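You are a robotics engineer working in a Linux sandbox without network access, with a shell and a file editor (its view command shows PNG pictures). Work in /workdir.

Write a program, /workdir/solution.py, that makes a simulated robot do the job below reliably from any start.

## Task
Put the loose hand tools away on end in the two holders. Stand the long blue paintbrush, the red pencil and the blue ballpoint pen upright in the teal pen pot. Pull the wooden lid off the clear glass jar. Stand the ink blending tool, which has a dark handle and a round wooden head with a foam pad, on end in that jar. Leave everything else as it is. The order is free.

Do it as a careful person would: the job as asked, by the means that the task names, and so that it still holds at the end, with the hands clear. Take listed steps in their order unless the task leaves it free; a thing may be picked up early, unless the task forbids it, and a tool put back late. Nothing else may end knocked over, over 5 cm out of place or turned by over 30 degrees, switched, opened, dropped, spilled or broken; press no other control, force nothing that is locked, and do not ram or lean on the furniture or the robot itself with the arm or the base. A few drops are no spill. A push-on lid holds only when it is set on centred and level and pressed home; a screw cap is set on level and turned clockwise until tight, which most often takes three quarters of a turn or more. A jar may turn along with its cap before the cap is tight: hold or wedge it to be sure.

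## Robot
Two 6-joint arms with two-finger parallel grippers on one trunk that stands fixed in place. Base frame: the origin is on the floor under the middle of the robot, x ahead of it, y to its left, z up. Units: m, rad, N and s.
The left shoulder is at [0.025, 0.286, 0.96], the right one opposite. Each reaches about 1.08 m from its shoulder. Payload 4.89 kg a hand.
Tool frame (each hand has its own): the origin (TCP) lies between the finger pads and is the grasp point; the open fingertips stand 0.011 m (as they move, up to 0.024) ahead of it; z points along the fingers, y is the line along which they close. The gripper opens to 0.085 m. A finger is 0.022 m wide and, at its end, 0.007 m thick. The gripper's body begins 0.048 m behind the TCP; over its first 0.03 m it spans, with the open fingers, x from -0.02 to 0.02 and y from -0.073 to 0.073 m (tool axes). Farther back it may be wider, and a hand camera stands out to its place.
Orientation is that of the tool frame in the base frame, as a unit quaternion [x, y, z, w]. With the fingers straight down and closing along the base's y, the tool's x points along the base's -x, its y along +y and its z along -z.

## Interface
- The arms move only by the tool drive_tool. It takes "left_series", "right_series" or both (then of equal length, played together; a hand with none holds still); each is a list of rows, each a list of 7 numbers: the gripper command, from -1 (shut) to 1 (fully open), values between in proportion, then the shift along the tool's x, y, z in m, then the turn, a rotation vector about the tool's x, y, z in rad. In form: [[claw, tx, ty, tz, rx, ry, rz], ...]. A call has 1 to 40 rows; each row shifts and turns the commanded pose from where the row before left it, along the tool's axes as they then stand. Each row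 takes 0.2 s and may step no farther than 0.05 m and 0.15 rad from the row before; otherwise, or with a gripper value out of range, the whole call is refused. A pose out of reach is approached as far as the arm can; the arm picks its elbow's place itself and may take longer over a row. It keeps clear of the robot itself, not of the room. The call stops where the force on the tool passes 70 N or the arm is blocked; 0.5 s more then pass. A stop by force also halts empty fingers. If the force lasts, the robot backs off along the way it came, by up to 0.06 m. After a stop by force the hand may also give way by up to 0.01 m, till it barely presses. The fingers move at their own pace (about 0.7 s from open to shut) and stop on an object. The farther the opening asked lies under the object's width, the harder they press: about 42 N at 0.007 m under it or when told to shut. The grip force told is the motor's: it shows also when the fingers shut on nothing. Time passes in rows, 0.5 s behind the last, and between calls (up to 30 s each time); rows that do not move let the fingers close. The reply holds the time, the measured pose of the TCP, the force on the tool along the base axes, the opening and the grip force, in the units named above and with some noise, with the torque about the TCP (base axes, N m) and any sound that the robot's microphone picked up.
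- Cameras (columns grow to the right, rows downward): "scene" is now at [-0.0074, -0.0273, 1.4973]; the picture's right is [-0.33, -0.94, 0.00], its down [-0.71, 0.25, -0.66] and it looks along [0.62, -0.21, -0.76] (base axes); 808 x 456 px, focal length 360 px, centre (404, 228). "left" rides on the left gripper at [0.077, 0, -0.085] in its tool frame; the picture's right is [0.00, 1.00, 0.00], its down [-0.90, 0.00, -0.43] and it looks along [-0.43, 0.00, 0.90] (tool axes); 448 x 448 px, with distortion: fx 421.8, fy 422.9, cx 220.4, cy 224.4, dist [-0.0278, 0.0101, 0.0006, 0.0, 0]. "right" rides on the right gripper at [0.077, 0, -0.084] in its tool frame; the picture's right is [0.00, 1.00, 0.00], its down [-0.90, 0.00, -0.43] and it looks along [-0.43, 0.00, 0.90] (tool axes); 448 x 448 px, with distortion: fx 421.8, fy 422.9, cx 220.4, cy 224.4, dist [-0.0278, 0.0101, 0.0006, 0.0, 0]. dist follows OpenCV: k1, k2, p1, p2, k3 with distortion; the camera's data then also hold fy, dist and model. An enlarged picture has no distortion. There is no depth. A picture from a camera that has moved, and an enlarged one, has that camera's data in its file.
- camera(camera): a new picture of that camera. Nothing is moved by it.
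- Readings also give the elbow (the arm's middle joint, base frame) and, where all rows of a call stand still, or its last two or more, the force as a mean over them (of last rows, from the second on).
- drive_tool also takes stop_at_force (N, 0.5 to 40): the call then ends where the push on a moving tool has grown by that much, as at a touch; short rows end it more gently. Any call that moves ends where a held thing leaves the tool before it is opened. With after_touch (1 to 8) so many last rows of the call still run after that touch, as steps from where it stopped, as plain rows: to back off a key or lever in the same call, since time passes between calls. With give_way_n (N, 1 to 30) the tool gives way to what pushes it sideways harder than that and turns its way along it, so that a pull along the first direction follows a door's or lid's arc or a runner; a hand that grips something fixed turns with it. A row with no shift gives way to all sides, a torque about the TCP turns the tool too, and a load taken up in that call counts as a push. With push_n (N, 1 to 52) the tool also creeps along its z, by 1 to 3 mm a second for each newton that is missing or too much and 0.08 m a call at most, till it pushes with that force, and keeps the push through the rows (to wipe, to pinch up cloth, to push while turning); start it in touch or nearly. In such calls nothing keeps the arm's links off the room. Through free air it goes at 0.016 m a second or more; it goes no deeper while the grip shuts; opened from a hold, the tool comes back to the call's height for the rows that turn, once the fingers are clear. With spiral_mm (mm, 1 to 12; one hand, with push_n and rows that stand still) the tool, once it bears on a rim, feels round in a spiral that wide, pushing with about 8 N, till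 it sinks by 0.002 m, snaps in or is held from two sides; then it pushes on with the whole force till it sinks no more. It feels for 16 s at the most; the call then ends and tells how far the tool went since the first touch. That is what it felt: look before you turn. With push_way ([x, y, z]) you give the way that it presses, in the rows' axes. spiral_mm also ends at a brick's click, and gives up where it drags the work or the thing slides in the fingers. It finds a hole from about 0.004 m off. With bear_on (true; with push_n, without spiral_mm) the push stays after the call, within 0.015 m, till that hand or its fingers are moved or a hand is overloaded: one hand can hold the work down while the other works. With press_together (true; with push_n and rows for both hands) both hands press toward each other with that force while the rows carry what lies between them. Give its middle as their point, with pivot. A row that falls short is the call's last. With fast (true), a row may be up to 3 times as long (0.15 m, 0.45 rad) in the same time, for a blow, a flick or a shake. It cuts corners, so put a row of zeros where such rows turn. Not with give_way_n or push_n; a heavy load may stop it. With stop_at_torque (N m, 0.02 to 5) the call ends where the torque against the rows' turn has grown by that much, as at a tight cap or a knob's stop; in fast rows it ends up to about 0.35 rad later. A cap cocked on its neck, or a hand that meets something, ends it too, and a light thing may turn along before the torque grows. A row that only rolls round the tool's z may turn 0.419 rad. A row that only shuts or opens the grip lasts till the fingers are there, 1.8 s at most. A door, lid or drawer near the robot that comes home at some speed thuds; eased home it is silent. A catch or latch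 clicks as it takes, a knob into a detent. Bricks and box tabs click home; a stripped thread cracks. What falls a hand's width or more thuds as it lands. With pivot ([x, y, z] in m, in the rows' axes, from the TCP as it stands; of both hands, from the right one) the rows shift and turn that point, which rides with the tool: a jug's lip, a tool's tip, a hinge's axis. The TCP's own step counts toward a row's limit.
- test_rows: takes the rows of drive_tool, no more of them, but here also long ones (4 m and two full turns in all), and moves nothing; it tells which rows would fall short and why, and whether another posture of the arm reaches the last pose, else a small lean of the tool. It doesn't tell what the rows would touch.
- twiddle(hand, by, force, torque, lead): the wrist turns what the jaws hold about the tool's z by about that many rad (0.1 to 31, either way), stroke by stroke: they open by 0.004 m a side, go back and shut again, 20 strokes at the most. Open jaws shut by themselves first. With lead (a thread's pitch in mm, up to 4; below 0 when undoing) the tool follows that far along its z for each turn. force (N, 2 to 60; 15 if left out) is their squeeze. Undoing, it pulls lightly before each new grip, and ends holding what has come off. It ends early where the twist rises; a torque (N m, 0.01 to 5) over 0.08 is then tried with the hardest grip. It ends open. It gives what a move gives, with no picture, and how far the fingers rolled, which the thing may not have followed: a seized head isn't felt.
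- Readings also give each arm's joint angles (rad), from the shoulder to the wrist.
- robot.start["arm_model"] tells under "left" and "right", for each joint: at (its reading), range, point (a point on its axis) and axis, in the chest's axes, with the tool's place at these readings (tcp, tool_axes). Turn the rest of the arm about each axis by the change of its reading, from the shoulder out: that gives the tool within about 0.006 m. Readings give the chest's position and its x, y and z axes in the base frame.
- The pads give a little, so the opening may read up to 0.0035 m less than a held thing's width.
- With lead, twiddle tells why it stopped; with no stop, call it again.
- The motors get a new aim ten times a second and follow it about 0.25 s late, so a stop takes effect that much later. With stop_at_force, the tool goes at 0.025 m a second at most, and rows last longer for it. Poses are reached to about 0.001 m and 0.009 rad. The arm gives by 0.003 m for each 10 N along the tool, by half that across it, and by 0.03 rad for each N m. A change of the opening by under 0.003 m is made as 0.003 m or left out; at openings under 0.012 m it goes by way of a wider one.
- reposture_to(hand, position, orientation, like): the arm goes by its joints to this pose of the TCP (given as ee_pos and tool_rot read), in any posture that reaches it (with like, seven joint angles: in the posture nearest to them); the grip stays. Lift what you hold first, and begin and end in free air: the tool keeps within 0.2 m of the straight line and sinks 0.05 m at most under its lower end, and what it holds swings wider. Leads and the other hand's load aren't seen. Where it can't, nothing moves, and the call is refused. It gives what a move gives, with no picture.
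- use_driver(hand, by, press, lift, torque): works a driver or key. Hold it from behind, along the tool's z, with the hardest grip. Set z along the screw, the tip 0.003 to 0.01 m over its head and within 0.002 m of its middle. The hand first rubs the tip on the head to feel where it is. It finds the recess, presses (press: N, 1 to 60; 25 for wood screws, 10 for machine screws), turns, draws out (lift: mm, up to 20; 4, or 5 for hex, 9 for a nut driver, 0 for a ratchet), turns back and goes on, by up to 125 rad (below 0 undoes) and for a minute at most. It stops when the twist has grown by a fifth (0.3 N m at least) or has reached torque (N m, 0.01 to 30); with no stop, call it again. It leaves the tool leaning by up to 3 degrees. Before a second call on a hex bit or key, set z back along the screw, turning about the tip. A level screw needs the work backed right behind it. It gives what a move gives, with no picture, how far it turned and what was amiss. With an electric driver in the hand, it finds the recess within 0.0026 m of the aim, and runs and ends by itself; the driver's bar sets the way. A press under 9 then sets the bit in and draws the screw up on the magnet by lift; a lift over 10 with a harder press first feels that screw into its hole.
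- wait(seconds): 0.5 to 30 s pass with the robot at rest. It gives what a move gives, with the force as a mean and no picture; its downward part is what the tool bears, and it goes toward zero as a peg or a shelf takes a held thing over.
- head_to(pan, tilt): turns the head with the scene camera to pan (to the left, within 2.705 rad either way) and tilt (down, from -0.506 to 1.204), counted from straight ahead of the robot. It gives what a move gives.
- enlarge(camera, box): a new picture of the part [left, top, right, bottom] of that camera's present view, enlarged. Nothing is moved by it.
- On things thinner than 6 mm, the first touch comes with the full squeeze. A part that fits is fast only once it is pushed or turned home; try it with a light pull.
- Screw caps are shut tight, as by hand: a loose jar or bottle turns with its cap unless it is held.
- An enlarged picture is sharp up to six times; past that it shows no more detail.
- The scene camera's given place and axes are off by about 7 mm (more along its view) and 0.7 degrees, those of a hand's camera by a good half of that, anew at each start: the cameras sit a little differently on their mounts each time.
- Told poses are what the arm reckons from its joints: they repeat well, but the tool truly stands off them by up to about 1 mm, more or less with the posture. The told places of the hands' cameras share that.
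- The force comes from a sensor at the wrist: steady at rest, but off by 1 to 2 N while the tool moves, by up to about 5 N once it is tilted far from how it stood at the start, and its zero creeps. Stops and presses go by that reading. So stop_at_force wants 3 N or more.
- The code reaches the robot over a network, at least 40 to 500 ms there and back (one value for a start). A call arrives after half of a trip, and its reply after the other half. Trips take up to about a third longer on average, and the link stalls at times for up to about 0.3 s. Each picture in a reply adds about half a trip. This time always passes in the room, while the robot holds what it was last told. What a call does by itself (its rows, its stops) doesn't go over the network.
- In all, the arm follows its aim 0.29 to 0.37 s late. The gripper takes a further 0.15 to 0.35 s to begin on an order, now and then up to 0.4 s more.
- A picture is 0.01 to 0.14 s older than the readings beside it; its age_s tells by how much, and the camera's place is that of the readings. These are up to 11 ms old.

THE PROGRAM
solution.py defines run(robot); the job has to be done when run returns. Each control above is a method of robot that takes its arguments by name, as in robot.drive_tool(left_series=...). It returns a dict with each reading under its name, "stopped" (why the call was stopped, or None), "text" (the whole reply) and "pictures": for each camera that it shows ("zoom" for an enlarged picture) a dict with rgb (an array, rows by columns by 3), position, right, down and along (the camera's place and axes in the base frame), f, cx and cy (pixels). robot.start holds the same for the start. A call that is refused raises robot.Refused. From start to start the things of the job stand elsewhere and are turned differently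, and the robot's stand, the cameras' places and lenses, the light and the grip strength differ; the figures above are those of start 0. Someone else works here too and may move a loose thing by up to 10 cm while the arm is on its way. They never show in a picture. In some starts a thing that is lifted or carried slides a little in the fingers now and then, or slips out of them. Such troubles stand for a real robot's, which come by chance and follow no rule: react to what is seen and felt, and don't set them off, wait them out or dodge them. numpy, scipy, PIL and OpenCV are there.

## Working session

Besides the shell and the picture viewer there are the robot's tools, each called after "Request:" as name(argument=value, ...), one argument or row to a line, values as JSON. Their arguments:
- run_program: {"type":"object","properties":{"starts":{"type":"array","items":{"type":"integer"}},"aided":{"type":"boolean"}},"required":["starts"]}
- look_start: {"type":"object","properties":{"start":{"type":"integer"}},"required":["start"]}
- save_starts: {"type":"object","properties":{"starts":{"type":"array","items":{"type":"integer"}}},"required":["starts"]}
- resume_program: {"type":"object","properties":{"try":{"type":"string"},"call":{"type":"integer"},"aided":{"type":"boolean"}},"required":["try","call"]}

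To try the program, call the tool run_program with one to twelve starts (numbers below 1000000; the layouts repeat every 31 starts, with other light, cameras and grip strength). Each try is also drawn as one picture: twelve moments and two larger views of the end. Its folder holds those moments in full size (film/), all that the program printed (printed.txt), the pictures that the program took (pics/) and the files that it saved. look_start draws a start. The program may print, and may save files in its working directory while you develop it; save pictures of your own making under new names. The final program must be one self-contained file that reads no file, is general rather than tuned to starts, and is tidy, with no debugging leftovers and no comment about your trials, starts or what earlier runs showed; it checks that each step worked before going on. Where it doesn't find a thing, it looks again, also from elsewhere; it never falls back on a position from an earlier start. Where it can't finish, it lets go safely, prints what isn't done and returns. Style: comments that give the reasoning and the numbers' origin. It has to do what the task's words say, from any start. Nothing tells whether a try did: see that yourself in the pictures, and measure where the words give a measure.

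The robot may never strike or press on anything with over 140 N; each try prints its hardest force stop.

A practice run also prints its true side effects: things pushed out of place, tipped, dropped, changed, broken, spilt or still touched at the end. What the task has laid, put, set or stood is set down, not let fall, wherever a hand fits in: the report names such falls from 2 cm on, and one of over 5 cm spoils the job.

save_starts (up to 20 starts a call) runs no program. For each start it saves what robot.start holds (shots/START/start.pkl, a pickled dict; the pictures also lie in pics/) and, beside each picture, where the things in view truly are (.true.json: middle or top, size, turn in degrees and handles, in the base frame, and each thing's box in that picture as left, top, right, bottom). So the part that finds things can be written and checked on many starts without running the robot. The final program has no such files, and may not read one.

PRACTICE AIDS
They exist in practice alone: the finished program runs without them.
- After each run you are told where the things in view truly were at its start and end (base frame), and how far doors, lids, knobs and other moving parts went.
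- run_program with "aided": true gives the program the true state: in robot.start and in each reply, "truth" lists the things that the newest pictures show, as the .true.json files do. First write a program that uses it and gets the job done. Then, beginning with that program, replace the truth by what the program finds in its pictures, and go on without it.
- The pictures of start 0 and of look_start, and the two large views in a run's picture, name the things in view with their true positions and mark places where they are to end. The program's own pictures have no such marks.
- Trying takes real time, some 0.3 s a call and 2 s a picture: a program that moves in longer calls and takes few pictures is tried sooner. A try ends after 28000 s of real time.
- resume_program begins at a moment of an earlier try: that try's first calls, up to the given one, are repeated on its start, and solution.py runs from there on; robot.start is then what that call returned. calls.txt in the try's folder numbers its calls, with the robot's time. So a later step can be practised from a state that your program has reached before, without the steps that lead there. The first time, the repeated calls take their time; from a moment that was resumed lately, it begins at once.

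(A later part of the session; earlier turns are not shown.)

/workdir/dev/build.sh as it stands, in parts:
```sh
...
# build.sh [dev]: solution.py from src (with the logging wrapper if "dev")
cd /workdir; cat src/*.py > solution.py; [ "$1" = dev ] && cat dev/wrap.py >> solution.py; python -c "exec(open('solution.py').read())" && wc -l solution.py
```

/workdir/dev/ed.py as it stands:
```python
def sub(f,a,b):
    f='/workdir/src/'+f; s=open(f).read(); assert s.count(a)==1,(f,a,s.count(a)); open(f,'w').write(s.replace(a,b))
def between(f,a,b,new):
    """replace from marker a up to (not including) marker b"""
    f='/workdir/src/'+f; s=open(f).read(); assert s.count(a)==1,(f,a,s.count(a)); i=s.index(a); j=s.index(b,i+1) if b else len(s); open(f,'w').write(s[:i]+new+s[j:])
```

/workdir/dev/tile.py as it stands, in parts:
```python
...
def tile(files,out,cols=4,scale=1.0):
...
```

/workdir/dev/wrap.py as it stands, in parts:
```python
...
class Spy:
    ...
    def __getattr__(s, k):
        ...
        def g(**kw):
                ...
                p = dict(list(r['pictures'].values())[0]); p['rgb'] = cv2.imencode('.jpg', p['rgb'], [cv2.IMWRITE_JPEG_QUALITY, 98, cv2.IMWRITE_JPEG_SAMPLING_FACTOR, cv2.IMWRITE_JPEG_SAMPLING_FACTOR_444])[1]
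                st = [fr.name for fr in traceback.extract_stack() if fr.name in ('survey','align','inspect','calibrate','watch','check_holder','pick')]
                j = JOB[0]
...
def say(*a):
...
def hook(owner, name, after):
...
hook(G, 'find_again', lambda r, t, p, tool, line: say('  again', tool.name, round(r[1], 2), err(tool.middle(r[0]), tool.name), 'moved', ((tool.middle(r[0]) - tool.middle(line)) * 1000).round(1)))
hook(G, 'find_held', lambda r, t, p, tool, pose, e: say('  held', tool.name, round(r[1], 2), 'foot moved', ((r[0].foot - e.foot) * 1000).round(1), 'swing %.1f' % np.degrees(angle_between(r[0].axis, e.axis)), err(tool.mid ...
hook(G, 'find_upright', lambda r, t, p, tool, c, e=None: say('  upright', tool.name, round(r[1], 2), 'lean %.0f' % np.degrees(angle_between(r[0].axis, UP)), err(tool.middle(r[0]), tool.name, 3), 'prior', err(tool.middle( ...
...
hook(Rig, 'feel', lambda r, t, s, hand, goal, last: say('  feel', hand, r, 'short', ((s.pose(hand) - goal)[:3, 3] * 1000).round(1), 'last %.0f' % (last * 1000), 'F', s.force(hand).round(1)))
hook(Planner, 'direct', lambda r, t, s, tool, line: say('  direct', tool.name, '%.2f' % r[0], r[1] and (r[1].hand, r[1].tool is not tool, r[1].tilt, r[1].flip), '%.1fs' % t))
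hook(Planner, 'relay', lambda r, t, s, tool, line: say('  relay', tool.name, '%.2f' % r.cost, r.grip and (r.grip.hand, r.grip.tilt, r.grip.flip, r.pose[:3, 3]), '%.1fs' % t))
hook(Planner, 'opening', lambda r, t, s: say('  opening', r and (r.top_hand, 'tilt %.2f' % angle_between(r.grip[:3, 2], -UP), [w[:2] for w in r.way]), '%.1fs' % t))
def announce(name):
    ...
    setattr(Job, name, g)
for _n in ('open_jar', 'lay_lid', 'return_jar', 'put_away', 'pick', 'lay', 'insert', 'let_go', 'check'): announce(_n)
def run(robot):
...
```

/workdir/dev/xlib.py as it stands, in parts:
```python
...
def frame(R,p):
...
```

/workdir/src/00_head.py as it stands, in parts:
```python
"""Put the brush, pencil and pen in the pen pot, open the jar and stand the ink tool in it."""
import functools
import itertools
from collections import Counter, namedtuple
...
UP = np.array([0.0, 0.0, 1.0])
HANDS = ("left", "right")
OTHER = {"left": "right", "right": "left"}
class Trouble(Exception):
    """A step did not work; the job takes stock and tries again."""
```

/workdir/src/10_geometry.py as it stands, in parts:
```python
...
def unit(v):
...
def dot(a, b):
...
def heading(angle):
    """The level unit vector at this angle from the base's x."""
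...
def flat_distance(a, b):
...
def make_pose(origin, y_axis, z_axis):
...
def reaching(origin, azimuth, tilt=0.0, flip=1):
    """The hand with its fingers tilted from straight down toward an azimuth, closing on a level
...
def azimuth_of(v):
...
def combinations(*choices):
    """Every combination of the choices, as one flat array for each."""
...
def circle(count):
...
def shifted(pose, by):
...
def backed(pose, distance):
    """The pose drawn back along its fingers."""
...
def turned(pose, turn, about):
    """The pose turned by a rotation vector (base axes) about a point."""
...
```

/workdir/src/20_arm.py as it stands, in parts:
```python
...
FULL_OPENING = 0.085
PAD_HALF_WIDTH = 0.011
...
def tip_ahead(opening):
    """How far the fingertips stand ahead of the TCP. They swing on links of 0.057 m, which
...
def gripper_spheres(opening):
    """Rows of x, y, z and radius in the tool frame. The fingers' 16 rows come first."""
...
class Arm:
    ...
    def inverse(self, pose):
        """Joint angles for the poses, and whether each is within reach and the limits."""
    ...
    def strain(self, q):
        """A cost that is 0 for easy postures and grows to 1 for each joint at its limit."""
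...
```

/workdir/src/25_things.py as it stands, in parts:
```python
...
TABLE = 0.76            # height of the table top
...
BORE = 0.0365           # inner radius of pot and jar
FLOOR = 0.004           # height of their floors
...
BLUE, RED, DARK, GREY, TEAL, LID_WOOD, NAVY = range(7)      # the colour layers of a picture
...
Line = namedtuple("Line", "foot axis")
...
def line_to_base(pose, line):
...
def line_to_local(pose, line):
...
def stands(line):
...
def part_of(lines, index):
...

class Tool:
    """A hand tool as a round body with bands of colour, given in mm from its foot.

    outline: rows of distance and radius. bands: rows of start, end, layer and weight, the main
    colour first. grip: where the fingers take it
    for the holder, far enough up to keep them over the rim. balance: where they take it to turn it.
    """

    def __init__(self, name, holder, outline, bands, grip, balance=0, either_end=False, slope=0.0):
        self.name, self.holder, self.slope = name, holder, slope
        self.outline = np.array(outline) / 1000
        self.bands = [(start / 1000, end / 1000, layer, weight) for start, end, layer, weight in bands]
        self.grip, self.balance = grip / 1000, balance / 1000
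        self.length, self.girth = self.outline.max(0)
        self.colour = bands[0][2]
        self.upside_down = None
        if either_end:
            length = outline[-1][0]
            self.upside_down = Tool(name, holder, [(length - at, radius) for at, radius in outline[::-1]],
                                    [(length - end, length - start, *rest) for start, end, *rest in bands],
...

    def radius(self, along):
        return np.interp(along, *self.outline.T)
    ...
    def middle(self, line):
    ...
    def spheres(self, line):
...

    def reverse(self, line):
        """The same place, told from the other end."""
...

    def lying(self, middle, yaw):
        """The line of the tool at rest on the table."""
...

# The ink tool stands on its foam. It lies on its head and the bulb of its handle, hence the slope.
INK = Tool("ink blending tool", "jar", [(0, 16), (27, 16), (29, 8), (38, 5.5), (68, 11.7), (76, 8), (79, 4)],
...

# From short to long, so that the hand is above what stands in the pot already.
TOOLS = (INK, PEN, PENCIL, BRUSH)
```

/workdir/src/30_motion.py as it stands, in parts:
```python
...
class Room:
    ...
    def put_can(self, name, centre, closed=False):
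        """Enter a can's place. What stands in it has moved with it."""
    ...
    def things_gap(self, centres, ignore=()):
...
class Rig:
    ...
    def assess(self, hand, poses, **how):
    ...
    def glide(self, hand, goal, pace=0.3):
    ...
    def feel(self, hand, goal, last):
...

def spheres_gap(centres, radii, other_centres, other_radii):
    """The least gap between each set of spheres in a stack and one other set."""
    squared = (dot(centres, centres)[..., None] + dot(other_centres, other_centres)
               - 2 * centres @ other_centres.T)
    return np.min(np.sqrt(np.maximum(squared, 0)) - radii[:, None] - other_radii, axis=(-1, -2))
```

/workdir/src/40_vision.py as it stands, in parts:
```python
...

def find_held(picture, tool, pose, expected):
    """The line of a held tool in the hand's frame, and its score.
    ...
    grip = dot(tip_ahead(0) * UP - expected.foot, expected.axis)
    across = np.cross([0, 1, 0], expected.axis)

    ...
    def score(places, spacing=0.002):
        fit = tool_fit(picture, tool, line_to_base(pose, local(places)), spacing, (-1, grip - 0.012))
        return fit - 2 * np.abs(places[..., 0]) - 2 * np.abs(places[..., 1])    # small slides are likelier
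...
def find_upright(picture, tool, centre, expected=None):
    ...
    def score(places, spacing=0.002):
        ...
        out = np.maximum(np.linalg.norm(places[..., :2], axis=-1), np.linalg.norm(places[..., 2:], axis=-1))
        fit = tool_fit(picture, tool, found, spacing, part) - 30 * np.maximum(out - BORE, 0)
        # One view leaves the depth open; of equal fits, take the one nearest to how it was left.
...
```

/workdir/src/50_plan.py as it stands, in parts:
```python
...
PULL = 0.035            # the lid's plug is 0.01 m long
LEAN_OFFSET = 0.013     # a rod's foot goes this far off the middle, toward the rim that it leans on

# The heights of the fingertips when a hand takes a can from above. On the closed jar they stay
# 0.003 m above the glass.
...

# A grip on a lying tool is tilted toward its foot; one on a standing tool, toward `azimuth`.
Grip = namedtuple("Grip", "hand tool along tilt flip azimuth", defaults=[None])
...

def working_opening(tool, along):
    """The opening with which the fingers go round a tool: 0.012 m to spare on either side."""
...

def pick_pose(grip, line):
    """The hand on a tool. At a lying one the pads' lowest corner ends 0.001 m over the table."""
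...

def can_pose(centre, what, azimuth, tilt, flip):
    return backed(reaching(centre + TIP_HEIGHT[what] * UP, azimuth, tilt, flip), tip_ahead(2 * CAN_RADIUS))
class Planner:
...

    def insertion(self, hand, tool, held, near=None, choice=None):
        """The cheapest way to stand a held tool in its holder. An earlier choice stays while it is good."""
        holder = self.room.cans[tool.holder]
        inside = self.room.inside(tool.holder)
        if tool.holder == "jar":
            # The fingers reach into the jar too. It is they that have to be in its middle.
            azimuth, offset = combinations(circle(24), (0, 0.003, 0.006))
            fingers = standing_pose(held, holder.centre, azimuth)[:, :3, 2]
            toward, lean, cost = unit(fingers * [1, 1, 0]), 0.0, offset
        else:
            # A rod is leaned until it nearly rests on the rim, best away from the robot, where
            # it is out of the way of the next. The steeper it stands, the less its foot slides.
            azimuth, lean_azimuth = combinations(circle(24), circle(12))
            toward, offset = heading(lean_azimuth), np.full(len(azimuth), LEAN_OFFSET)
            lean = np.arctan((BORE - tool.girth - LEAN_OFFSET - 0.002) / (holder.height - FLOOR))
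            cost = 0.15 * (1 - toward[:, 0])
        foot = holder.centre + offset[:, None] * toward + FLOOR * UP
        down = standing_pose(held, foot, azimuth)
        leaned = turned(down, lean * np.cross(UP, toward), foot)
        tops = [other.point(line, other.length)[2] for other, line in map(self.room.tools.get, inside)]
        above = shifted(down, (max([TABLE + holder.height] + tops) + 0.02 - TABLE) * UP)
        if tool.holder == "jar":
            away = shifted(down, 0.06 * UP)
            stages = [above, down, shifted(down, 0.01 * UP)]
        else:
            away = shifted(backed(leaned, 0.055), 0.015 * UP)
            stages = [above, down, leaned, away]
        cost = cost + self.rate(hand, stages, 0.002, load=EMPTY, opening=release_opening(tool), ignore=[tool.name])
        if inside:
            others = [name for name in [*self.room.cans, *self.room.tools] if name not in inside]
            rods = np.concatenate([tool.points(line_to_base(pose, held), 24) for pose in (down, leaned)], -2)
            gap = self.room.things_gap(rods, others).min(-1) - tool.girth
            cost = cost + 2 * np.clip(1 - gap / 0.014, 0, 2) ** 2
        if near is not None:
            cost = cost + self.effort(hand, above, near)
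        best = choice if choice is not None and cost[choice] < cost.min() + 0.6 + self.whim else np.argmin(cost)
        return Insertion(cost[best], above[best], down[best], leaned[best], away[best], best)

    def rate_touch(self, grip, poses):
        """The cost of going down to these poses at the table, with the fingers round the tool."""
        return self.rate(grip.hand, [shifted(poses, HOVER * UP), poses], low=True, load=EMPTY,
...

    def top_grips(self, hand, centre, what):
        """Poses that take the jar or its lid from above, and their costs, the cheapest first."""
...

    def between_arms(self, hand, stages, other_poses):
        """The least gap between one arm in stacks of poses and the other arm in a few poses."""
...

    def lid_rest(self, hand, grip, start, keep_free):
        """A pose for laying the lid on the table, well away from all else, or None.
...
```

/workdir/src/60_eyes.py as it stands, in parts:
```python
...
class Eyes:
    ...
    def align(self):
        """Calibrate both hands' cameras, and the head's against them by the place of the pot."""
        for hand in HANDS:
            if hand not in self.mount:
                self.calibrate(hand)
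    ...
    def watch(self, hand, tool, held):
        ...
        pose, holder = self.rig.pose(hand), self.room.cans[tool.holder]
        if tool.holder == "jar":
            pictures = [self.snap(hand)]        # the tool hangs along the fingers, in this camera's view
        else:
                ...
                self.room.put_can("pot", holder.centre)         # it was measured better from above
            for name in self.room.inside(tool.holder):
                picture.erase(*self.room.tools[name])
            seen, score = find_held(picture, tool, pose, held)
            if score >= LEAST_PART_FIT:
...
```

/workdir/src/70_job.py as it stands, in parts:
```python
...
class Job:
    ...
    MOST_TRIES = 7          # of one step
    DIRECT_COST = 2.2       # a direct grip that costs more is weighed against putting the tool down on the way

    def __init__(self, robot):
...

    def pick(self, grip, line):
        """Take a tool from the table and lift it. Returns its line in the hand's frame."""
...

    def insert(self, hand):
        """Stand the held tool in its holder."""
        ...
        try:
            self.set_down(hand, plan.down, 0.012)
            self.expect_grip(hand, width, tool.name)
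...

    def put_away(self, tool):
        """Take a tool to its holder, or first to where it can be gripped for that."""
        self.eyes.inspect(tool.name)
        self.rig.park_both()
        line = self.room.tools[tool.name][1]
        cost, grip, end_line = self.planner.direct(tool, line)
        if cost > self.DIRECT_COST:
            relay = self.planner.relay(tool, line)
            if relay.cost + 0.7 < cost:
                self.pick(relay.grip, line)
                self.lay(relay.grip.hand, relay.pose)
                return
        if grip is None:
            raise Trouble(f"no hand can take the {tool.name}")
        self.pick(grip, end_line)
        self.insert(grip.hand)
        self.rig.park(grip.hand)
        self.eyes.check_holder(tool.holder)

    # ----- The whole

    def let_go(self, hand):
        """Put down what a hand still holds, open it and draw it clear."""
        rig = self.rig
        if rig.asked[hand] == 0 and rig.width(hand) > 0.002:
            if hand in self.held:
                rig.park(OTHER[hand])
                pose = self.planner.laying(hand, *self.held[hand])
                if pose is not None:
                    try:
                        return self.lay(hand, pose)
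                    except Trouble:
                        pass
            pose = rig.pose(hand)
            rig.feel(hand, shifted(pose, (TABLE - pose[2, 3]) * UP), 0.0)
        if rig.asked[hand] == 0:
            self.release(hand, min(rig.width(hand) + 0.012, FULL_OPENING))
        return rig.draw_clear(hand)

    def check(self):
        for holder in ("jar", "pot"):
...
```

```bash
cd /workdir && cp -r src src_v1
cat > /tmp/e1.py <<'EOF'
exec(open('/workdir/dev/ed.py').read())
between('25_things.py', 'class Tool:', '    def radius(self, along):', '''class Tool:
    """A hand tool as a round body with bands of colour, given in mm from its foot.

    outline: rows of distance and radius. bands: rows of start, end, layer and weight, the main
    colour first. pinch: where one hand picks it off the table. grip: where the other takes it
    over, far enough up to stand it in the holder. slants: the angles that it may then make with
    the fingers. slope: how it lies.
    """

    def __init__(self, name, holder, outline, bands, pinch, grip, slants=(0.55, 0.85), slope=0.0):
        self.name, self.holder, self.slope = name, holder, slope
        self.outline = np.array(outline) / 1000
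        self.bands = [(start / 1000, end / 1000, layer, weight) for start, end, layer, weight in bands]
        self.pinch, self.grip = pinch / 1000, grip / 1000
        self.slants = sorted({sign * slant for slant in slants for sign in (-1, 1)})
        self.length, self.girth = self.outline.max(0)
        self.colour = bands[0][2]

''')
between('25_things.py', '    def reverse(self, line):', '    def lying(', '')
between('25_things.py', '# The ink tool stands on its foam.', '# From short to long', '''# The ink tool stands on its foam. It is shorter than the jar, so only fingers that come from above
# can put it in. It lies on its head and the bulb of its handle, hence the slope.
INK = Tool("ink blending tool", "jar", [(0, 16), (27, 16), (29, 8), (38, 5.5), (68, 11.7), (76, 8), (79, 4)],
           [(42, 78, BLUE, 1)], pinch=16, grip=68, slants=(0.0, 0.15), slope=0.07)
# The pen goes in tip down, the pencil point up, and the brush bristles up, so that they are not bent.
PEN = Tool("pen", "pot", [(0, 1), (18, 4.7), (134, 4.8), (142, 3)],
           [(53, 134, BLUE, 1), (18, 53, DARK, 1), (5, 18, GREY, 0.7)], pinch=48, grip=122)
PENCIL = Tool("pencil", "pot", [(0, 3.5), (157, 3.8), (172, 0.5)],
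              [(23, 157, RED, 1), (9, 23, GREY, 1)], pinch=65, grip=138)
BRUSH = Tool("paintbrush", "pot", [(0, 1.6), (140, 4.5), (165, 4), (170, 3), (210, 3), (225, 1)],
             [(0, 165, BLUE, 1), (165, 196, GREY, 1)], pinch=85, grip=155)

''')

between('50_plan.py', 'LEAN_OFFSET = 0.013', '# The heights of the fingertips', '''TAKE_RUN = 0.075        # a hand that takes a tool over starts this far back, clear of its top
GRIP_DEPTH = 0.015      # from the fingertips to the middle of a deep grip; the pads are 0.037 m long
FOOT_OFFSET = 0.007     # the rods' feet stand this far from the pot's middle, to make room for three

''')
between('50_plan.py', '# A grip on a lying tool is tilted', 'def working_opening', '''Handover = namedtuple("Handover", "giver tilt flip offer hold roll")
Insertion = namedtuple("Insertion", "cost above down leaned away choice")
Opening = namedtuple("Opening", "top_hand grip way side")


''')
between('50_plan.py', 'def pick_pose(grip, line):', 'def can_pose', '''def pick_pose(tool, line, tilt, flip):
    """The hand on a lying tool, tilted toward its foot, with the pads' lowest corner 0.001 m over the table."""
    point = tool.point(line, tool.pinch)
    pose = reaching(point, azimuth_of(-line.axis), tilt, flip)
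    # A tilted pad meets the tool as far from its lower edge as from its end.
    inset = (point[2] - TABLE - 0.001) / (np.cos(tilt) + abs(np.sin(tilt)))
    pose = shifted(pose, (PAD_HALF_WIDTH - inset) * np.sign(tilt) * flip * pose[:3, 0])
    return backed(pose, tip_ahead(2 * tool.radius(tool.pinch)) - inset)


def deep_hold(tool, slant):
    """The line of a tool, in the hand's frame, that crosses the middle of the pads at this angle."""
    axis = -np.array([np.sin(slant), 0, np.cos(slant)])
    return Line((tip_ahead(2 * tool.radius(tool.grip)) - GRIP_DEPTH) * UP - tool.grip * axis, axis)


def holding(line, held, roll):
    """The hand that has a tool on this line, given its line in the hand's frame.

    `roll` turns the hand about the tool; at 0 the fingers close along a level line.
    """
    level, roll = unit(np.cross(UP + [1e-6, 0, 0], line.axis)), np.asarray(roll)[..., None]
    across = np.cos(roll) * level + np.sin(roll) * np.cross(line.axis, level)
    closing = np.cross(held.axis, np.cross([0, 1, 0], held.axis))
    return make_pose(line.foot, across, line.axis) @ np.linalg.inv(make_pose(held.foot, closing, held.axis))


''')
between('50_plan.py', '    def insertion(self, hand', '    def top_grips(', '''    def insertion(self, hand, tool, held, near=None, choice=None):
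        """The cheapest way to stand a held tool in its holder. An earlier choice stays while it is good."""
        holder = self.room.cans[tool.holder]
        inside = self.room.inside(tool.holder)
        if tool.holder == "jar":
            # The fingers reach into the jar too. It is they that have to be in its middle.
            roll, offset = combinations(circle(24), (0, 0.003, 0.006))
            toward = unit(holding(Line(holder.centre, UP), held, roll)[:, :3, 2] * [1, 1, 0])
            foot, lean, cost = holder.centre + offset[:, None] * toward, 0.0, offset
        else:
            # A rod is leaned until it nearly rests on the rim, best away from the robot, out of
            # the way of the next. It stays there only if its foot is on the other side of the
            # middle; else it rolls round the rim.
            roll, azimuth, aside = combinations(circle(24), circle(12), (-1.0, 1.0))
            toward, foot = heading(azimuth), holder.centre - FOOT_OFFSET * heading(azimuth + aside)
            lean = np.arctan((BORE - tool.girth + FOOT_OFFSET / 2 - 0.002) / (holder.height - FLOOR))
            cost = 0.15 * (1 - toward[:, 0])
        foot = foot + FLOOR * UP
        down = holding(Line(foot, UP), held, roll)
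        leaned = turned(down, lean * np.cross(UP, toward), foot)
        tops = [other.point(line, other.length)[2] for other, line in map(self.room.tools.get, inside)]
        above = shifted(down, (max([TABLE + holder.height] + tops) + 0.025 - TABLE) * UP)
        away = shifted(down, TAKE_RUN * UP) if tool.holder == "jar" else backed(leaned, TAKE_RUN)
        cost = cost + self.rate(hand, [above, down, leaned, away], 0.001, load=EMPTY,
                                opening=release_opening(tool), ignore=[tool.name], other=False)
        if inside:
            others = [name for name in [*self.room.cans, *self.room.tools] if name not in inside]
            rods = np.concatenate([tool.points(line_to_base(pose, held), 24) for pose in (down, leaned)], -2)
            gap = self.room.things_gap(rods, others) - np.tile(tool.radius(np.linspace(0, tool.length, 24)), 2)
            cost = cost + np.clip(1 - gap.min(-1) / 0.008, 0, 2) ** 2
        if near is not None:
            cost = cost + self.effort(hand, above, near)
        best = choice if choice is not None and cost[choice] < cost.min() + 0.6 + self.whim else np.argmin(cost)
        return Insertion(cost[best], above[best], down[best], leaned[best], away[best], best)

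    def free_lines(self, tool, heights, rises):
        """Lines over the bare strip, with the foot at these heights and rising at these angles."""
        spots = self.room.spots(0.05)
        index, yaw, height, rise = combinations(np.arange(len(spots)), circle(12), heights, rises)
        axis = np.cos(rise)[:, None] * heading(yaw) + np.sin(rise)[:, None] * UP
        foot = spots[index] - tool.length / 2 * axis * [1, 1, 0] + (tool.girth + height)[:, None] * UP
        points = tool.points(Line(foot, axis), 6)
        free = np.all(self.room.things_gap(points, [tool.name]) > tool.girth + 0.02, -1)
        free &= np.all((points[..., 0] > self.room.edge + 0.04) & (points[..., 0] < self.room.back), -1)
        return part_of(Line(foot, axis), free)

    def takings(self, hand, tool, lines, rolls):
        """The ways to take a tool deep from each of these lines and on to its holder: holds, rolls, poses, costs."""
        options = []
        for hold in (deep_hold(tool, slant) for slant in tool.slants):
            onward = self.insertion(hand, tool, hold).cost
            for roll in rolls if np.isfinite(onward) else ():
                poses = holding(lines, hold, roll)
                cost = self.rate(hand, [backed(poses, TAKE_RUN), poses], opening=working_opening(tool, tool.grip),
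                                 load=EMPTY, ignore=[tool.name], other=False)
                options.append((hold, roll, poses, onward + cost))
        return options

    def taking(self, tool, line):
        """The hand, hold and roll for taking a tool that stands on the table, or None."""
        options = [(cost, hand, hold, roll) for hand in HANDS
                   for hold, roll, _, cost in self.takings(hand, tool, line, circle(12)) if np.isfinite(cost)]
        return min(options, key=lambda option: option[0])[1:] if options else None

    def givings(self, hand, tool, line, lines):
        """The ways to pick a tool up and offer it on each of these lines: tilts, flips, poses, costs."""
        options, opening = [], working_opening(tool, tool.pinch)
        for tilt, flip in itertools.product((0.0, -0.3, 0.3, -0.6, 0.6), (1, -1)):
            pick = pick_pose(tool, line, tilt, flip)
            first = abs(tilt) + self.rate(hand, [shifted(pick, HOVER * UP), pick], low=True, opening=opening,
                                          load=EMPTY, ignore=[tool.name], other=False)
            if np.isfinite(first):
                poses = holding(lines, line_to_local(pick, line), np.pi * (flip < 0))
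                cost = self.rate(hand, [backed(poses, HOVER), poses], opening=opening, load=EMPTY,
                                 ignore=[tool.name], other=False)
                way = 1.5 * flat_distance(tool.middle(lines), tool.middle(line)) + 4 * (tool.middle(lines)[:, 2] - TABLE)
                options.append((tilt, flip, poses, first + cost + way + 2.5 * self.effort(hand, poses, pick)))
        return options

    def handover(self, tool, line):
        """How one hand picks a lying tool up and the other takes it from there, or None.

        The table leaves the fingertips only 0.003 m of a rod to pinch, too little for a safe
        carry. So that grip is used for a short, low way, and the other hand's deep one for the rest.
        """
        lines = self.free_lines(tool, (0.035, 0.09), (0.0, 0.4, 0.8))
        best = np.inf, None
        for giver in HANDS:
            givings = self.givings(giver, tool, line, lines)
            takings = self.takings(OTHER[giver], tool, lines, circle(4)) if givings else []
            if not takings:
                continue
            offers, takes = (np.array([option[2] for option in options]) for options in (givings, takings))
            costs = np.array([option[3] for option in givings])[:, None] + [option[3] for option in takings]
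            order = np.argsort(costs, axis=None)[:min(np.isfinite(costs).sum(), 6000)]
            for start in range(0, len(order), 300):
                giving, taking, index = np.unravel_index(order[start:start + 300], costs.shape)
                total = costs[giving, taking, index]
                if total[0] >= best[0]:
                    break
                offer, take = offers[giving, index], takes[taking, index]
                gap = self.between_arms(giver, [offer, backed(offer, HOVER)], [take, backed(take, TAKE_RUN)],
                                        working_opening(tool, tool.pinch))
                total = np.where(gap > 0.008, total + np.clip(1 - gap / 0.03, 0, 1) ** 2, np.inf)
                pick = np.argmin(total)
                if total[pick] < best[0]:
                    best = total[pick], Handover(giver, *givings[giving[pick]][:2], offer[pick], *takings[taking[pick]][:2])
        return best[1]

    def laying(self, hand, tool, held):
        """A pose in which the hand has its tool on a free part of the table, as flat as can be, or None."""
        lines = self.free_lines(tool, (0.0,), (0.0, 0.25, 0.6, 1.0, np.pi / 2))
        poses = np.concatenate([holding(lines, held, roll) for roll in (0, np.pi)])
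        rise = np.tile(lines.axis[:, 2], 2)
        rise[(rise > 0.99) & (tool is INK)] = 0         # it stands by itself
        cost = 4 * rise + self.effort(hand, poses) + self.rate(hand, [shifted(poses, HOVER * UP), poses], low=True)
        return poses[np.argmin(cost)] if np.isfinite(cost).any() else None

''')
between('50_plan.py', '    def between_arms(', '    def lid_rest(', '''    def between_arms(self, hand, stages, other_stages, opening=FULL_OPENING):
        """The least gap between the arms, each in any of its stages, for stacks of such moves."""
        def body(name, poses):
            arm = self.rig.arms[name]
            centres, radii = arm.spheres(arm.inverse(np.stack(poses, -3))[0], gripper_spheres(opening))
            return centres.reshape(*centres.shape[:-3], -1, 3), np.tile(radii, len(poses))

        return spheres_gap(*body(hand, stages), *body(OTHER[hand], other_stages))

''')
between('30_motion.py', 'def spheres_gap(', None, '''def spheres_gap(centres, radii, other_centres, other_radii):
    """The least gap between two sets of spheres, or between those of two stacks of sets."""
    squared = (dot(centres, centres)[..., None] + dot(other_centres, other_centres)[..., None, :]
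               - 2 * centres @ np.swapaxes(other_centres, -1, -2))
    return np.min(np.sqrt(np.maximum(squared, 0)) - radii[:, None] - other_radii, axis=(-1, -2))


''')

between('70_job.py', '    def pick(self, grip, line):', '    def insert(self, hand):', '''    def pick(self, hand, tool, tilt, flip):
        """Pinch a lying tool off the table and lift it."""
        rig, line = self.rig, self.room.tools[tool.name][1]
        opening, width = working_opening(tool, tool.pinch), 2 * tool.radius(tool.pinch)
        rig.asked[hand] = opening
        rig.travel(hand, shifted(pick_pose(tool, line, tilt, flip), HOVER * UP))
        line, score = find_again(self.eyes.snap(hand), tool, line)
        if score < LEAST_PART_FIT:
            raise Trouble(f"the {tool.name} is not where it was")
        pose = pick_pose(tool, line, tilt, flip)
        rig.glide(hand, shifted(pose, (HOVER - 0.01) * UP))
        # The table is felt for. The fingers then rise by as much as they grow in closing, and 0.001 m.
        rise = (tip_ahead(width) - tip_ahead(opening)) * np.cos(tilt) + 0.001
        self.set_down(hand, shifted(pose, -rise * UP), 0.005)
        rig.glide(hand, shifted(pose, max(rig.pose(hand)[2, 3] + rise - pose[2, 3], 0) * UP), 0.1)
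        rig.grip(hand, 0)
        self.expect_grip(hand, width, tool.name)
        self.hold(hand, tool, line_to_local(pose, line))
        del self.room.tools[tool.name]
        rig.glide(hand, shifted(pose, 0.03 * UP), 0.2)
        self.expect_grip(hand, width, tool.name)

    def take(self, hand, tool, hold, roll):
        """Take a tool deep between the pads: from the other hand, or from where it stands."""
        rig, giver = self.rig, OTHER[hand]
        offered = giver in self.held
        line = line_to_base(rig.pose(giver), self.held[giver][1]) if offered else self.room.tools[tool.name][1]
        opening = rig.asked[hand] = working_opening(tool, tool.grip)
        rig.travel(hand, backed(holding(line, hold, roll), TAKE_RUN))
        picture = self.eyes.snap(hand)
        if offered:
            held, score = find_held(picture, tool, rig.pose(giver), self.held[giver][1], (tool.pinch + 0.018, 1))
            line = line_to_base(rig.pose(giver), held)
        else:
            line, score = find_again(picture, tool, line)
        if score < LEAST_PART_FIT:
            raise Trouble(f"the {tool.name} is not where the {hand} hand was to take it")
        pose = holding(line, hold, roll)
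        rig.glide(hand, backed(pose, TAKE_RUN - 0.01))
        try:
            if rig.feel(hand, pose, 0.005):
                raise Trouble(f"the fingers met something at the {tool.name}")
            rig.grip(hand, 0)
            self.expect_grip(hand, 2 * tool.radius(tool.grip), tool.name)
        except Trouble:
            rig.grip(hand, opening)
            rig.line(hand, backed(pose, TAKE_RUN), 0.2)
            raise
        self.hold(hand, tool, hold)
        if offered:
            self.release(giver, working_opening(tool, tool.pinch))
            rig.glide(giver, backed(rig.pose(giver), HOVER))
            rig.park(giver)
        else:
            del self.room.tools[tool.name]
            rig.glide(hand, shifted(pose, 0.03 * UP), 0.2)
        self.expect_grip(hand, 2 * tool.radius(tool.grip), tool.name)

''')
sub('70_job.py', "self.set_down(hand, plan.down, 0.012)", "self.set_down(hand, plan.down, 0.018)")
between('70_job.py', '    def put_away(self, tool):', '    def check(self):', '''    def put_away(self, tool):
        """Take a tool from the table to its holder."""
        for name in (tool.holder, tool.name):
            self.eyes.inspect(name)
        self.rig.park_both()
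        line = self.room.tools[tool.name][1]
        plan = (self.planner.taking if stands(line) else self.planner.handover)(tool, line)
        if plan is None:
            raise Trouble(f"the hands cannot bring the {tool.name} to the {tool.holder}")
        if stands(line):
            hand, hold, roll = plan
        else:
            hand, hold, roll = OTHER[plan.giver], plan.hold, plan.roll
            self.pick(plan.giver, tool, plan.tilt, plan.flip)
            self.rig.travel(plan.giver, plan.offer, 0.6)
        self.take(hand, tool, hold, roll)
        self.insert(hand)
        self.rig.park(hand)
        self.eyes.check_holder(tool.holder)

    # ----- The whole

    def let_go(self, hand):
        """Put down what a hand still holds, open it and draw it clear."""
        rig = self.rig
        if rig.asked[hand] == 0 and rig.width(hand) > 0.002:
            if hand in self.held:
                with contextlib.suppress(Trouble):      # failing that, it is put down where it is
                    rig.park(OTHER[hand])
                    pose = self.planner.laying(hand, *self.held[hand])
                    if pose is not None:
                        rig.travel(hand, shifted(pose, HOVER * UP), 0.5)
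            pose = rig.pose(hand)
            rig.feel(hand, shifted(pose, (TABLE - pose[2, 3]) * UP), 0.0)
        if rig.asked[hand] == 0:
            self.release(hand, min(rig.width(hand) + 0.012, FULL_OPENING))
        rig.draw_clear(hand)

''')
sub('70_job.py', "    DIRECT_COST = 2.2       # a direct grip that costs more is weighed against putting the tool down on the way\n", "")
sub('70_job.py', "                for hand in HANDS:\n                    try:", "                for hand in sorted(HANDS, key=lambda hand: hand in self.held):     # the empty one first\n                    try:")
sub('00_head.py', "import functools\n", "import contextlib\nimport functools\n")

between('40_vision.py', 'def find_held(', '    across = np.cross([0, 1, 0], expected.axis)', '''def find_held(picture, tool, pose, expected, part):
    """The line of a held tool in the hand's frame, and its score, from the part that the fingers leave free.

    Between the flat pads it can only slide along them and swing about their closing direction.
    """
    grip = dot(0.01 * UP - expected.foot, expected.axis)
''')
sub('40_vision.py', "spacing, (-1, grip - 0.012))", "spacing, part)")
between('60_eyes.py', '        if tool.holder == "jar":\n            pictures = [self.snap(hand)]', '            for name in self.room.inside(tool.holder):\n                picture.erase', '''        free = tool.grip - GRIP_DEPTH - 0.005       # this much of it is out of the fingers
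        points = np.vstack([tool.point(line_to_base(pose, held), np.linspace(0, free - 0.01, 8)),
                            corners(holder.centre, 0.025, holder.height)])
        # It swings between the pads, which shows only from the side that they close along.
        for picture in self.sides([OTHER[hand]], points, (0.42, 0.5), [tool.holder] + self.room.inside(tool.holder),
                                  lambda sights: 3 * (1 - np.abs(sights @ pose[:3, 1]))):
            centre = self.fit_can([picture], tool.holder, holder.centre, 0.12)
            if centre is None:
                continue
            if flat_distance(centre, self.room.cans[tool.holder].centre) > 0.008:    # else it is known better from above
                self.room.put_can(tool.holder, centre)
''')
sub('60_eyes.py', "find_held(picture, tool, pose, held)", "find_held(picture, tool, pose, held, (-1, free))")
EOF
python /tmp/e1.py && dev/build.sh && cat dev/cover.py
```

```text
1970 solution.py
exec(open('/workdir/dev/lib.py').read())
import json,pickle
def world(s):
    class R: start=pickle.load(open(f'/workdir/shots/{s}/start.pkl','rb'))
    T={}
    for c in ('scene','left','right'):
        for t in json.load(open(f'/workdir/shots/{s}/pics/000_{c}.true.json'))['things']: T[t['name']]=t
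    room=Room(); rig=Rig(R,room); rig.reading=dict(R.start)
    room.edge=T['ink blending tool']['centre'][0]-0.185; room.back=room.edge+0.30
    room.cans['pot']=Can(on_table(T['teal pen pot']['centre']),0.098,BORE); room.cans['jar']=Can(on_table(T['glass storage jar']['centre']),0.11,-1)
    for n,tool in TN.items():
        if n in T: room.tools[tool.name]=(tool,true_line(T[n]))
    for h,sd in (('left',1),('right',-1)): put(rig,h,reaching(np.array([0.53,sd*0.49,1.1]),np.pi+sd*0.4))
    return room,rig,Planner(rig)
def put(rig,h,P):
    q=rig.arms[h].inverse(P)[0]; rig.reading[h+'_joint angles']=np.insert(q,2,0); rig.reading[h+'_ee_pos']=P[:3,3]; rig.reading[h+'_tool_rot']=Rotation.from_matrix(P[:3,:3]).as_quat()
def main(s):
    room,rig,pl=world(s); out='%2d'%s; t0=time.time()
    o=pl.opening(); home=room.cans['jar'].centre
    if o is None: out+=' NO OPENING'
    else:
        spot=o.way[-1]; room.cans['jar']=Can(spot,0.094,BORE); P0=rig.pose(OTHER[o.top_hand]); put(rig,OTHER[o.top_hand],o.side)
        rest=pl.lid_rest(o.top_hand,shifted(o.grip,spot-home),spot,o.way+o.way[-1:]); put(rig,OTHER[o.top_hand],P0)
        out+=' top %s carry %.2f tilt %2.0f'%(o.top_hand[0],flat_distance(spot,home),np.degrees(angle_between(o.grip[:3,2],-UP)))
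        if rest is None: out+=' NO REST'
        else: room.cans['lid']=Can(on_table(rest[:3,3]),0.026,-1); out+=' lid %.2f'%flat_distance(rest[:3,3],spot)
        if len(o.way)>1 and pl.jar_move(spot,home) is None: out+=' NO RETURN'
    room.cans['jar']=Can(home,0.094,BORE); out+=' %.0fs'%(time.time()-t0)
    for tool in TOOLS:
        if tool.name not in room.tools: continue
        t0=time.time(); line=room.tools[tool.name][1]; c,g,l=pl.direct(tool,line); out+=' |%s %.1f'%(tool.name[:4],c)
        if c>2.2:
            rl=pl.relay(tool,line); out+=' relay %.1f'%rl.cost
            if rl.cost+0.7<c:
                l2=line_to_base(rl.pose,line_to_local(pick_pose(rl.grip,line),line))
                room.tools[tool.name]=(tool,l2); c,g,l=pl.direct(tool,l2); out+=' %s t%.1f%s>%.1f'%(rl.grip.hand[0],rl.grip.tilt,'-'*(rl.grip.flip<0),c)
        if g is None: out+=' FAIL'; continue
        held=line_to_local(pick_pose(g,l),l); ins=pl.insertion(g.hand,g.tool,held)
        gap=rig.assess(g.hand,ins.down[None],opening=release_opening(tool),ignore=[tool.name])[1][0]
        out+=' %s%s t%.1f%s g%.0f %.0fs'%(g.hand[0],'R'*(g.tool is not tool),g.tilt,'-'*(g.flip<0),gap*1000,time.time()-t0)
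        room.tools[tool.name]=(g.tool,line_to_base(ins.leaned,held))
    return out
if __name__=='__main__':
    import multiprocessing as mp
    with mp.Pool(2) as p:
        for o in p.imap(main,[int(a) for a in sys.argv[1:]] or range(31)): print(o,flush=True)
```

```bash
cd /workdir && python - <<'EOF'
s=open('dev/cover.py').read()
i=s.index("        t0=time.time(); line=room.tools[tool.name][1]; c,g,l"); j=s.index("    return out")
s=s[:i]+'''        t0=time.time(); line=room.tools[tool.name][1]; h=pl.handover(tool,line); out+='\\n    %s'%tool.name[:4]
        if h is None: out+=' FAIL'; continue
        taker=OTHER[h.giver]; pick=pick_pose(tool,line,h.tilt,h.flip); held=line_to_local(pick,line); off=line_to_base(h.offer,held)
        ins=pl.insertion(taker,tool,h.hold); take=holding(off,h.hold,h.roll)
        gap=rig.assess(taker,ins.down[None],opening=release_opening(tool),ignore=[tool.name],load=EMPTY,other=False)[1][0]
        st=lambda hand,P: rig.arms[hand].strain(rig.arms[hand].inverse(P)[0])
        out+=' %s t%+.1f%s way %.2f turn %3.0f z %.2f rise %2.0f | slant %+.2f roll %3.0f armgap %.0f strain %.1f %.1f %.1f| ins %.1f g%.0f %.0fs'%(h.giver[0],h.tilt,'-' if h.flip<0 else '+',flat_distance(tool.middle(off),tool.middle(line)),
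            np.degrees(Rotation.from_matrix(pick[:3,:3].T@h.offer[:3,:3]).magnitude()),tool.middle(off)[2]-TABLE,np.degrees(np.arcsin(off.axis[2])),np.arcsin(-h.hold.axis[0]),np.degrees(h.roll),
            1000*pl.between_arms(h.giver,[h.offer],[take],0.03),st(h.giver,pick),st(h.giver,h.offer),st(taker,take),ins.cost,gap*1000,time.time()-t0)
        room.tools[tool.name]=(tool,line_to_base(ins.leaned,h.hold))
'''+s[j:]
s=s.replace("[0]-0.185; room.back=room.edge+0.30","[0]-0.16; room.back=room.edge+0.275")
open('dev/cover.py','w').write(s)
s=open('dev/wrap.py').read()
i=s.index("hook(Planner, 'direct'"); j=s.index("hook(Planner, 'opening'")
s=s[:i]+'''hook(Planner, 'handover', lambda r, t, s, tool, line: say('  handover', tool.name, r and (r.giver, r.tilt, r.flip, r.offer[:3, 3], 'slant %.2f roll %.1f' % (np.arcsin(-r.hold.axis[0]), r.roll)), '%.1fs' % t))
'''+s[j:]
s=s.replace("'pick', 'lay', 'insert'","'pick', 'take', 'insert'").replace("'check_holder','pick')","'check_holder','pick','take','take_jar')")
s=s.replace("lambda r, t, p, tool, pose, e: say('  held'","lambda r, t, p, tool, pose, e, part: say('  held'")
open('dev/wrap.py','w').write(s)
EOF
export OMP_NUM_THREADS=1 OPENBLAS_NUM_THREADS=1; time python dev/cover.py 0 1 2 3
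```

```text
 0 top l carry 0.00 tilt 14 lid 0.69 0s
    ink  FAIL
    pen r t+0.0- way 0.13 turn  58 z 0.09 rise 46 | slant +0.85 roll 270 armgap 48 strain 0.0 0.0 0.0| ins 0.5 g19 4s
    penc r t+0.0+ way 0.03 turn   4 z 0.04 rise  0 | slant -0.85 roll 180 armgap 46 strain 0.0 0.0 0.0| ins 0.8 g23 6s
    pain r t+0.0+ way 0.05 turn  10 z 0.04 rise  0 | slant +0.55 roll   0 armgap 42 strain 0.1 0.0 0.0| ins 1.5 g22 5s
 1 top l carry 0.00 tilt 29 lid 0.72 0s
    ink  FAIL
    pen r t+0.0- way 0.11 turn  25 z 0.07 rise 23 | slant -0.55 roll 270 armgap 48 strain 0.0 0.0 0.0| ins 0.6 g17 3s
    penc l t+0.0+ way 0.01 turn  37 z 0.07 rise 23 | slant +0.55 roll   0 armgap 45 strain 0.0 0.0 0.0| ins 0.7 g23 2s
    pain r t+0.0+ way 0.04 turn   1 z 0.04 rise  0 | slant -0.85 roll 180 armgap 43 strain 0.0 0.0 0.0| ins 1.5 g16 5s
 2 top l carry 0.00 tilt 14 lid 0.36 0s
    ink  FAIL
    pen r t+0.0- way 0.19 turn 144 z 0.07 rise 23 | slant +0.85 roll 270 armgap 48 strain 0.0 0.0 0.0| ins 0.6 g18 3s
    penc l t+0.0+ way 0.03 turn  24 z 0.04 rise  0 | slant -0.85 roll 180 armgap 46 strain 0.0 0.0 0.0| ins 0.9 g21 4s
    pain l t+0.3+ way 0.02 turn   8 z 0.04 rise  0 | slant -0.85 roll 180 armgap 42 strain 0.0 0.0 0.0| ins 1.5 g12 4s
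 3 top r carry 0.22 tilt  0 lid 0.36 1s
    ink  FAIL
    pen r t+0.0- way 0.13 turn  24 z 0.07 rise 23 | slant +0.85 roll  90 armgap 48 strain 0.0 0.0 0.0| ins 0.5 g19 4s
    penc r t+0.0+ way 0.02 turn  34 z 0.04 rise  0 | slant -0.85 roll 180 armgap 46 strain 0.0 0.0 0.0| ins 0.8 g27 8s
    pain r t-0.3+ way 0.05 turn   1 z 0.04 rise  0 | slant +0.85 roll   0 armgap 37 strain 0.0 0.0 0.0| ins 1.6 g12 4s
real	0m33.999s
user	0m54.236s
sys	0m1.792s
```

```bash
cd /workdir && export OMP_NUM_THREADS=1 OPENBLAS_NUM_THREADS=1; cat > /tmp/e2.py <<'EOF'
exec(open('/workdir/dev/ed.py').read())
sub('50_plan.py', "GRIP_DEPTH = 0.015      # from the fingertips to the middle of a deep grip; the pads are 0.037 m long\n", "")
sub('50_plan.py', "- GRIP_DEPTH) * UP", "- tool.depth) * UP")
sub('60_eyes.py', "tool.grip - GRIP_DEPTH - 0.005", "tool.grip - tool.depth - 0.005")
sub('25_things.py', '''over, far enough up to stand it in the holder. slants: the angles that it may then make with
    the fingers. slope: how it lies.''', '''over, far enough up to stand it in the holder. depth: how far behind the fingertips that point
    then is (the pads are 37 mm long). slants: the angles that it may then make with the fingers.
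    slope: how it lies.''')
sub('25_things.py', "pinch, grip, slants=(0.55, 0.85), slope=0.0):", "pinch, grip, depth=16, slants=(0.55, 0.85), slope=0.0):")
sub('25_things.py', "self.pinch, self.grip = pinch / 1000, grip / 1000", "self.pinch, self.grip, self.depth = pinch / 1000, grip / 1000, depth / 1000")
sub('25_things.py', "pinch=16, grip=68, slants", "pinch=16, grip=68, depth=12, slants")
sub('25_things.py', '''so only fingers that come from above
# can put it in. It lies''', '''so only fingers that come from above
# can put it in, and a deeper grip would bring their knuckles onto the rim. It lies''')
EOF
python /tmp/e2.py; time python dev/cover.py > /tmp/cover.txt; grep -c . /tmp/cover.txt; grep -B4 "FAIL\|NO " /tmp/cover.txt | cut -c1-150; grep "ink" /tmp/cover.txt | cut -c1-150
```

```text
155
 5 top l carry 0.00 tilt 14 lid 0.14 1s
    ink  l t+0.0+ way 0.07 turn  76 z 0.08 rise 46 | slant +0.15 roll  90 armgap 31 strain 0.0 0.0 0.0| ins 0.9 g2 4s
    pen r t+0.0- way 0.09 turn  28 z 0.07 rise 23 | slant +0.85 roll 270 armgap 48 strain 0.0 0.0 0.0| ins 0.5 g19 4s
    penc r t+0.0+ way 0.02 turn  27 z 0.04 rise  0 | slant -0.85 roll 180 armgap 45 strain 0.0 0.0 0.0| ins 0.8 g26 6s
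    pain FAIL
    ink  l t+0.0+ way 0.10 turn  76 z 0.08 rise 46 | slant -0.00 roll   0 armgap 29 strain 0.0 0.0 0.0| ins 0.8 g3 4s
    ink  l t+0.0+ way 0.10 turn  76 z 0.08 rise 46 | slant +0.15 roll  90 armgap 31 strain 0.0 0.0 0.0| ins 0.9 g2 3s
    ink  l t+0.0+ way 0.19 turn  76 z 0.08 rise 46 | slant +0.15 roll  90 armgap 31 strain 0.0 0.0 0.0| ins 0.9 g2 3s
    ink  l t+0.0+ way 0.10 turn  76 z 0.08 rise 46 | slant +0.15 roll  90 armgap 31 strain 0.0 0.0 0.0| ins 0.9 g2 3s
    ink  l t+0.0+ way 0.10 turn  76 z 0.08 rise 46 | slant +0.15 roll  90 armgap 31 strain 0.0 0.0 0.0| ins 0.9 g2 2s
    ink  l t+0.0+ way 0.07 turn  76 z 0.08 rise 46 | slant +0.15 roll  90 armgap 31 strain 0.0 0.0 0.0| ins 0.9 g2 4s
    ink  l t+0.0+ way 0.14 turn  76 z 0.08 rise 46 | slant +0.15 roll  90 armgap 31 strain 0.0 0.0 0.0| ins 0.9 g2 3s
    ink  l t+0.0+ way 0.10 turn 100 z 0.08 rise 46 | slant -0.00 roll 180 armgap 29 strain 0.0 0.0 0.0| ins 0.8 g3 3s
    ink  l t+0.0+ way 0.14 turn  76 z 0.08 rise 46 | slant -0.00 roll   0 armgap 29 strain 0.0 0.0 0.0| ins 0.8 g3 3s
    ink  l t+0.0+ way 0.14 turn  76 z 0.08 rise 46 | slant +0.15 roll  90 armgap 31 strain 0.0 0.0 0.0| ins 0.9 g2 3s
    ink  l t+0.0+ way 0.19 turn  76 z 0.08 rise 46 | slant +0.15 roll  90 armgap 31 strain 0.0 0.0 0.0| ins 0.9 g2 3s
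    ink  l t+0.0+ way 0.10 turn  76 z 0.08 rise 46 | slant -0.00 roll   0 armgap 29 strain 0.0 0.0 0.0| ins 0.8 g3 3s
    ink  l t+0.0+ way 0.14 turn  76 z 0.08 rise 46 | slant +0.15 roll  90 armgap 31 strain 0.0 0.0 0.0| ins 0.9 g2 2s
    ink  l t+0.0+ way 0.10 turn  76 z 0.08 rise 46 | slant +0.15 roll  90 armgap 31 strain 0.0 0.0 0.0| ins 0.9 g2 3s
    ink  l t+0.0+ way 0.14 turn 100 z 0.08 rise 46 | slant -0.00 roll  90 armgap 31 strain 0.0 0.0 0.0| ins 0.8 g3 2s
    ink  l t+0.0+ way 0.10 turn  76 z 0.08 rise 46 | slant -0.00 roll   0 armgap 29 strain 0.0 0.0 0.0| ins 0.8 g3 3s
    ink  l t+0.0+ way 0.10 turn  76 z 0.08 rise 46 | slant -0.00 roll   0 armgap 29 strain 0.0 0.0 0.0| ins 0.8 g3 3s
    ink  l t+0.0+ way 0.10 turn  76 z 0.08 rise 46 | slant +0.15 roll  90 armgap 31 strain 0.0 0.0 0.0| ins 0.9 g2 2s
    ink  l t+0.0+ way 0.10 turn  76 z 0.08 rise 46 | slant -0.00 roll 180 armgap 29 strain 0.0 0.0 0.0| ins 0.8 g3 3s
    ink  l t+0.0+ way 0.14 turn  76 z 0.08 rise 46 | slant +0.15 roll  90 armgap 31 strain 0.0 0.0 0.0| ins 0.9 g2 2s
    ink  l t+0.0+ way 0.10 turn  76 z 0.08 rise 46 | slant -0.00 roll   0 armgap 29 strain 0.0 0.0 0.0| ins 0.8 g3 3s
    ink  l t+0.0+ way 0.19 turn  76 z 0.08 rise 46 | slant +0.15 roll  90 armgap 31 strain 0.0 0.0 0.0| ins 0.9 g2 2s
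    ink  l t+0.0+ way 0.07 turn  76 z 0.08 rise 46 | slant +0.15 roll  90 armgap 31 strain 0.0 0.0 0.0| ins 0.9 g2 3s
    ink  l t+0.0+ way 0.10 turn  76 z 0.08 rise 46 | slant -0.00 roll   0 armgap 29 strain 0.0 0.0 0.0| ins 0.8 g3 2s
    ink  l t+0.0+ way 0.14 turn  76 z 0.08 rise 46 | slant +0.15 roll  90 armgap 31 strain 0.0 0.0 0.0| ins 0.9 g2 2s
    ink  l t+0.0+ way 0.10 turn  76 z 0.08 rise 46 | slant +0.15 roll  90 armgap 31 strain 0.0 0.0 0.0| ins 0.9 g2 2s
    ink  l t+0.0+ way 0.10 turn  76 z 0.08 rise 46 | slant +0.15 roll  90 armgap 31 strain 0.0 0.0 0.0| ins 0.9 g2 2s
    ink  l t+0.0+ way 0.14 turn  76 z 0.08 rise 46 | slant +0.15 roll  90 armgap 31 strain 0.0 0.0 0.0| ins 0.9 g2 2s
    ink  l t+0.0+ way 0.19 turn  76 z 0.08 rise 46 | slant +0.15 roll  90 armgap 31 strain 0.0 0.0 0.0| ins 0.9 g2 3s
    ink  l t+0.0+ way 0.14 turn  76 z 0.08 rise 46 | slant +0.15 roll  90 armgap 31 strain 0.0 0.0 0.0| ins 0.9 g2 3s
    ink  l t+0.0+ way 0.14 turn  76 z 0.08 rise 46 | slant +0.15 roll  90 armgap 31 strain 0.0 0.0 0.0| ins 1.4 g1 3s
real	4m15.438s
user	8m9.829s
sys	0m8.453s
```

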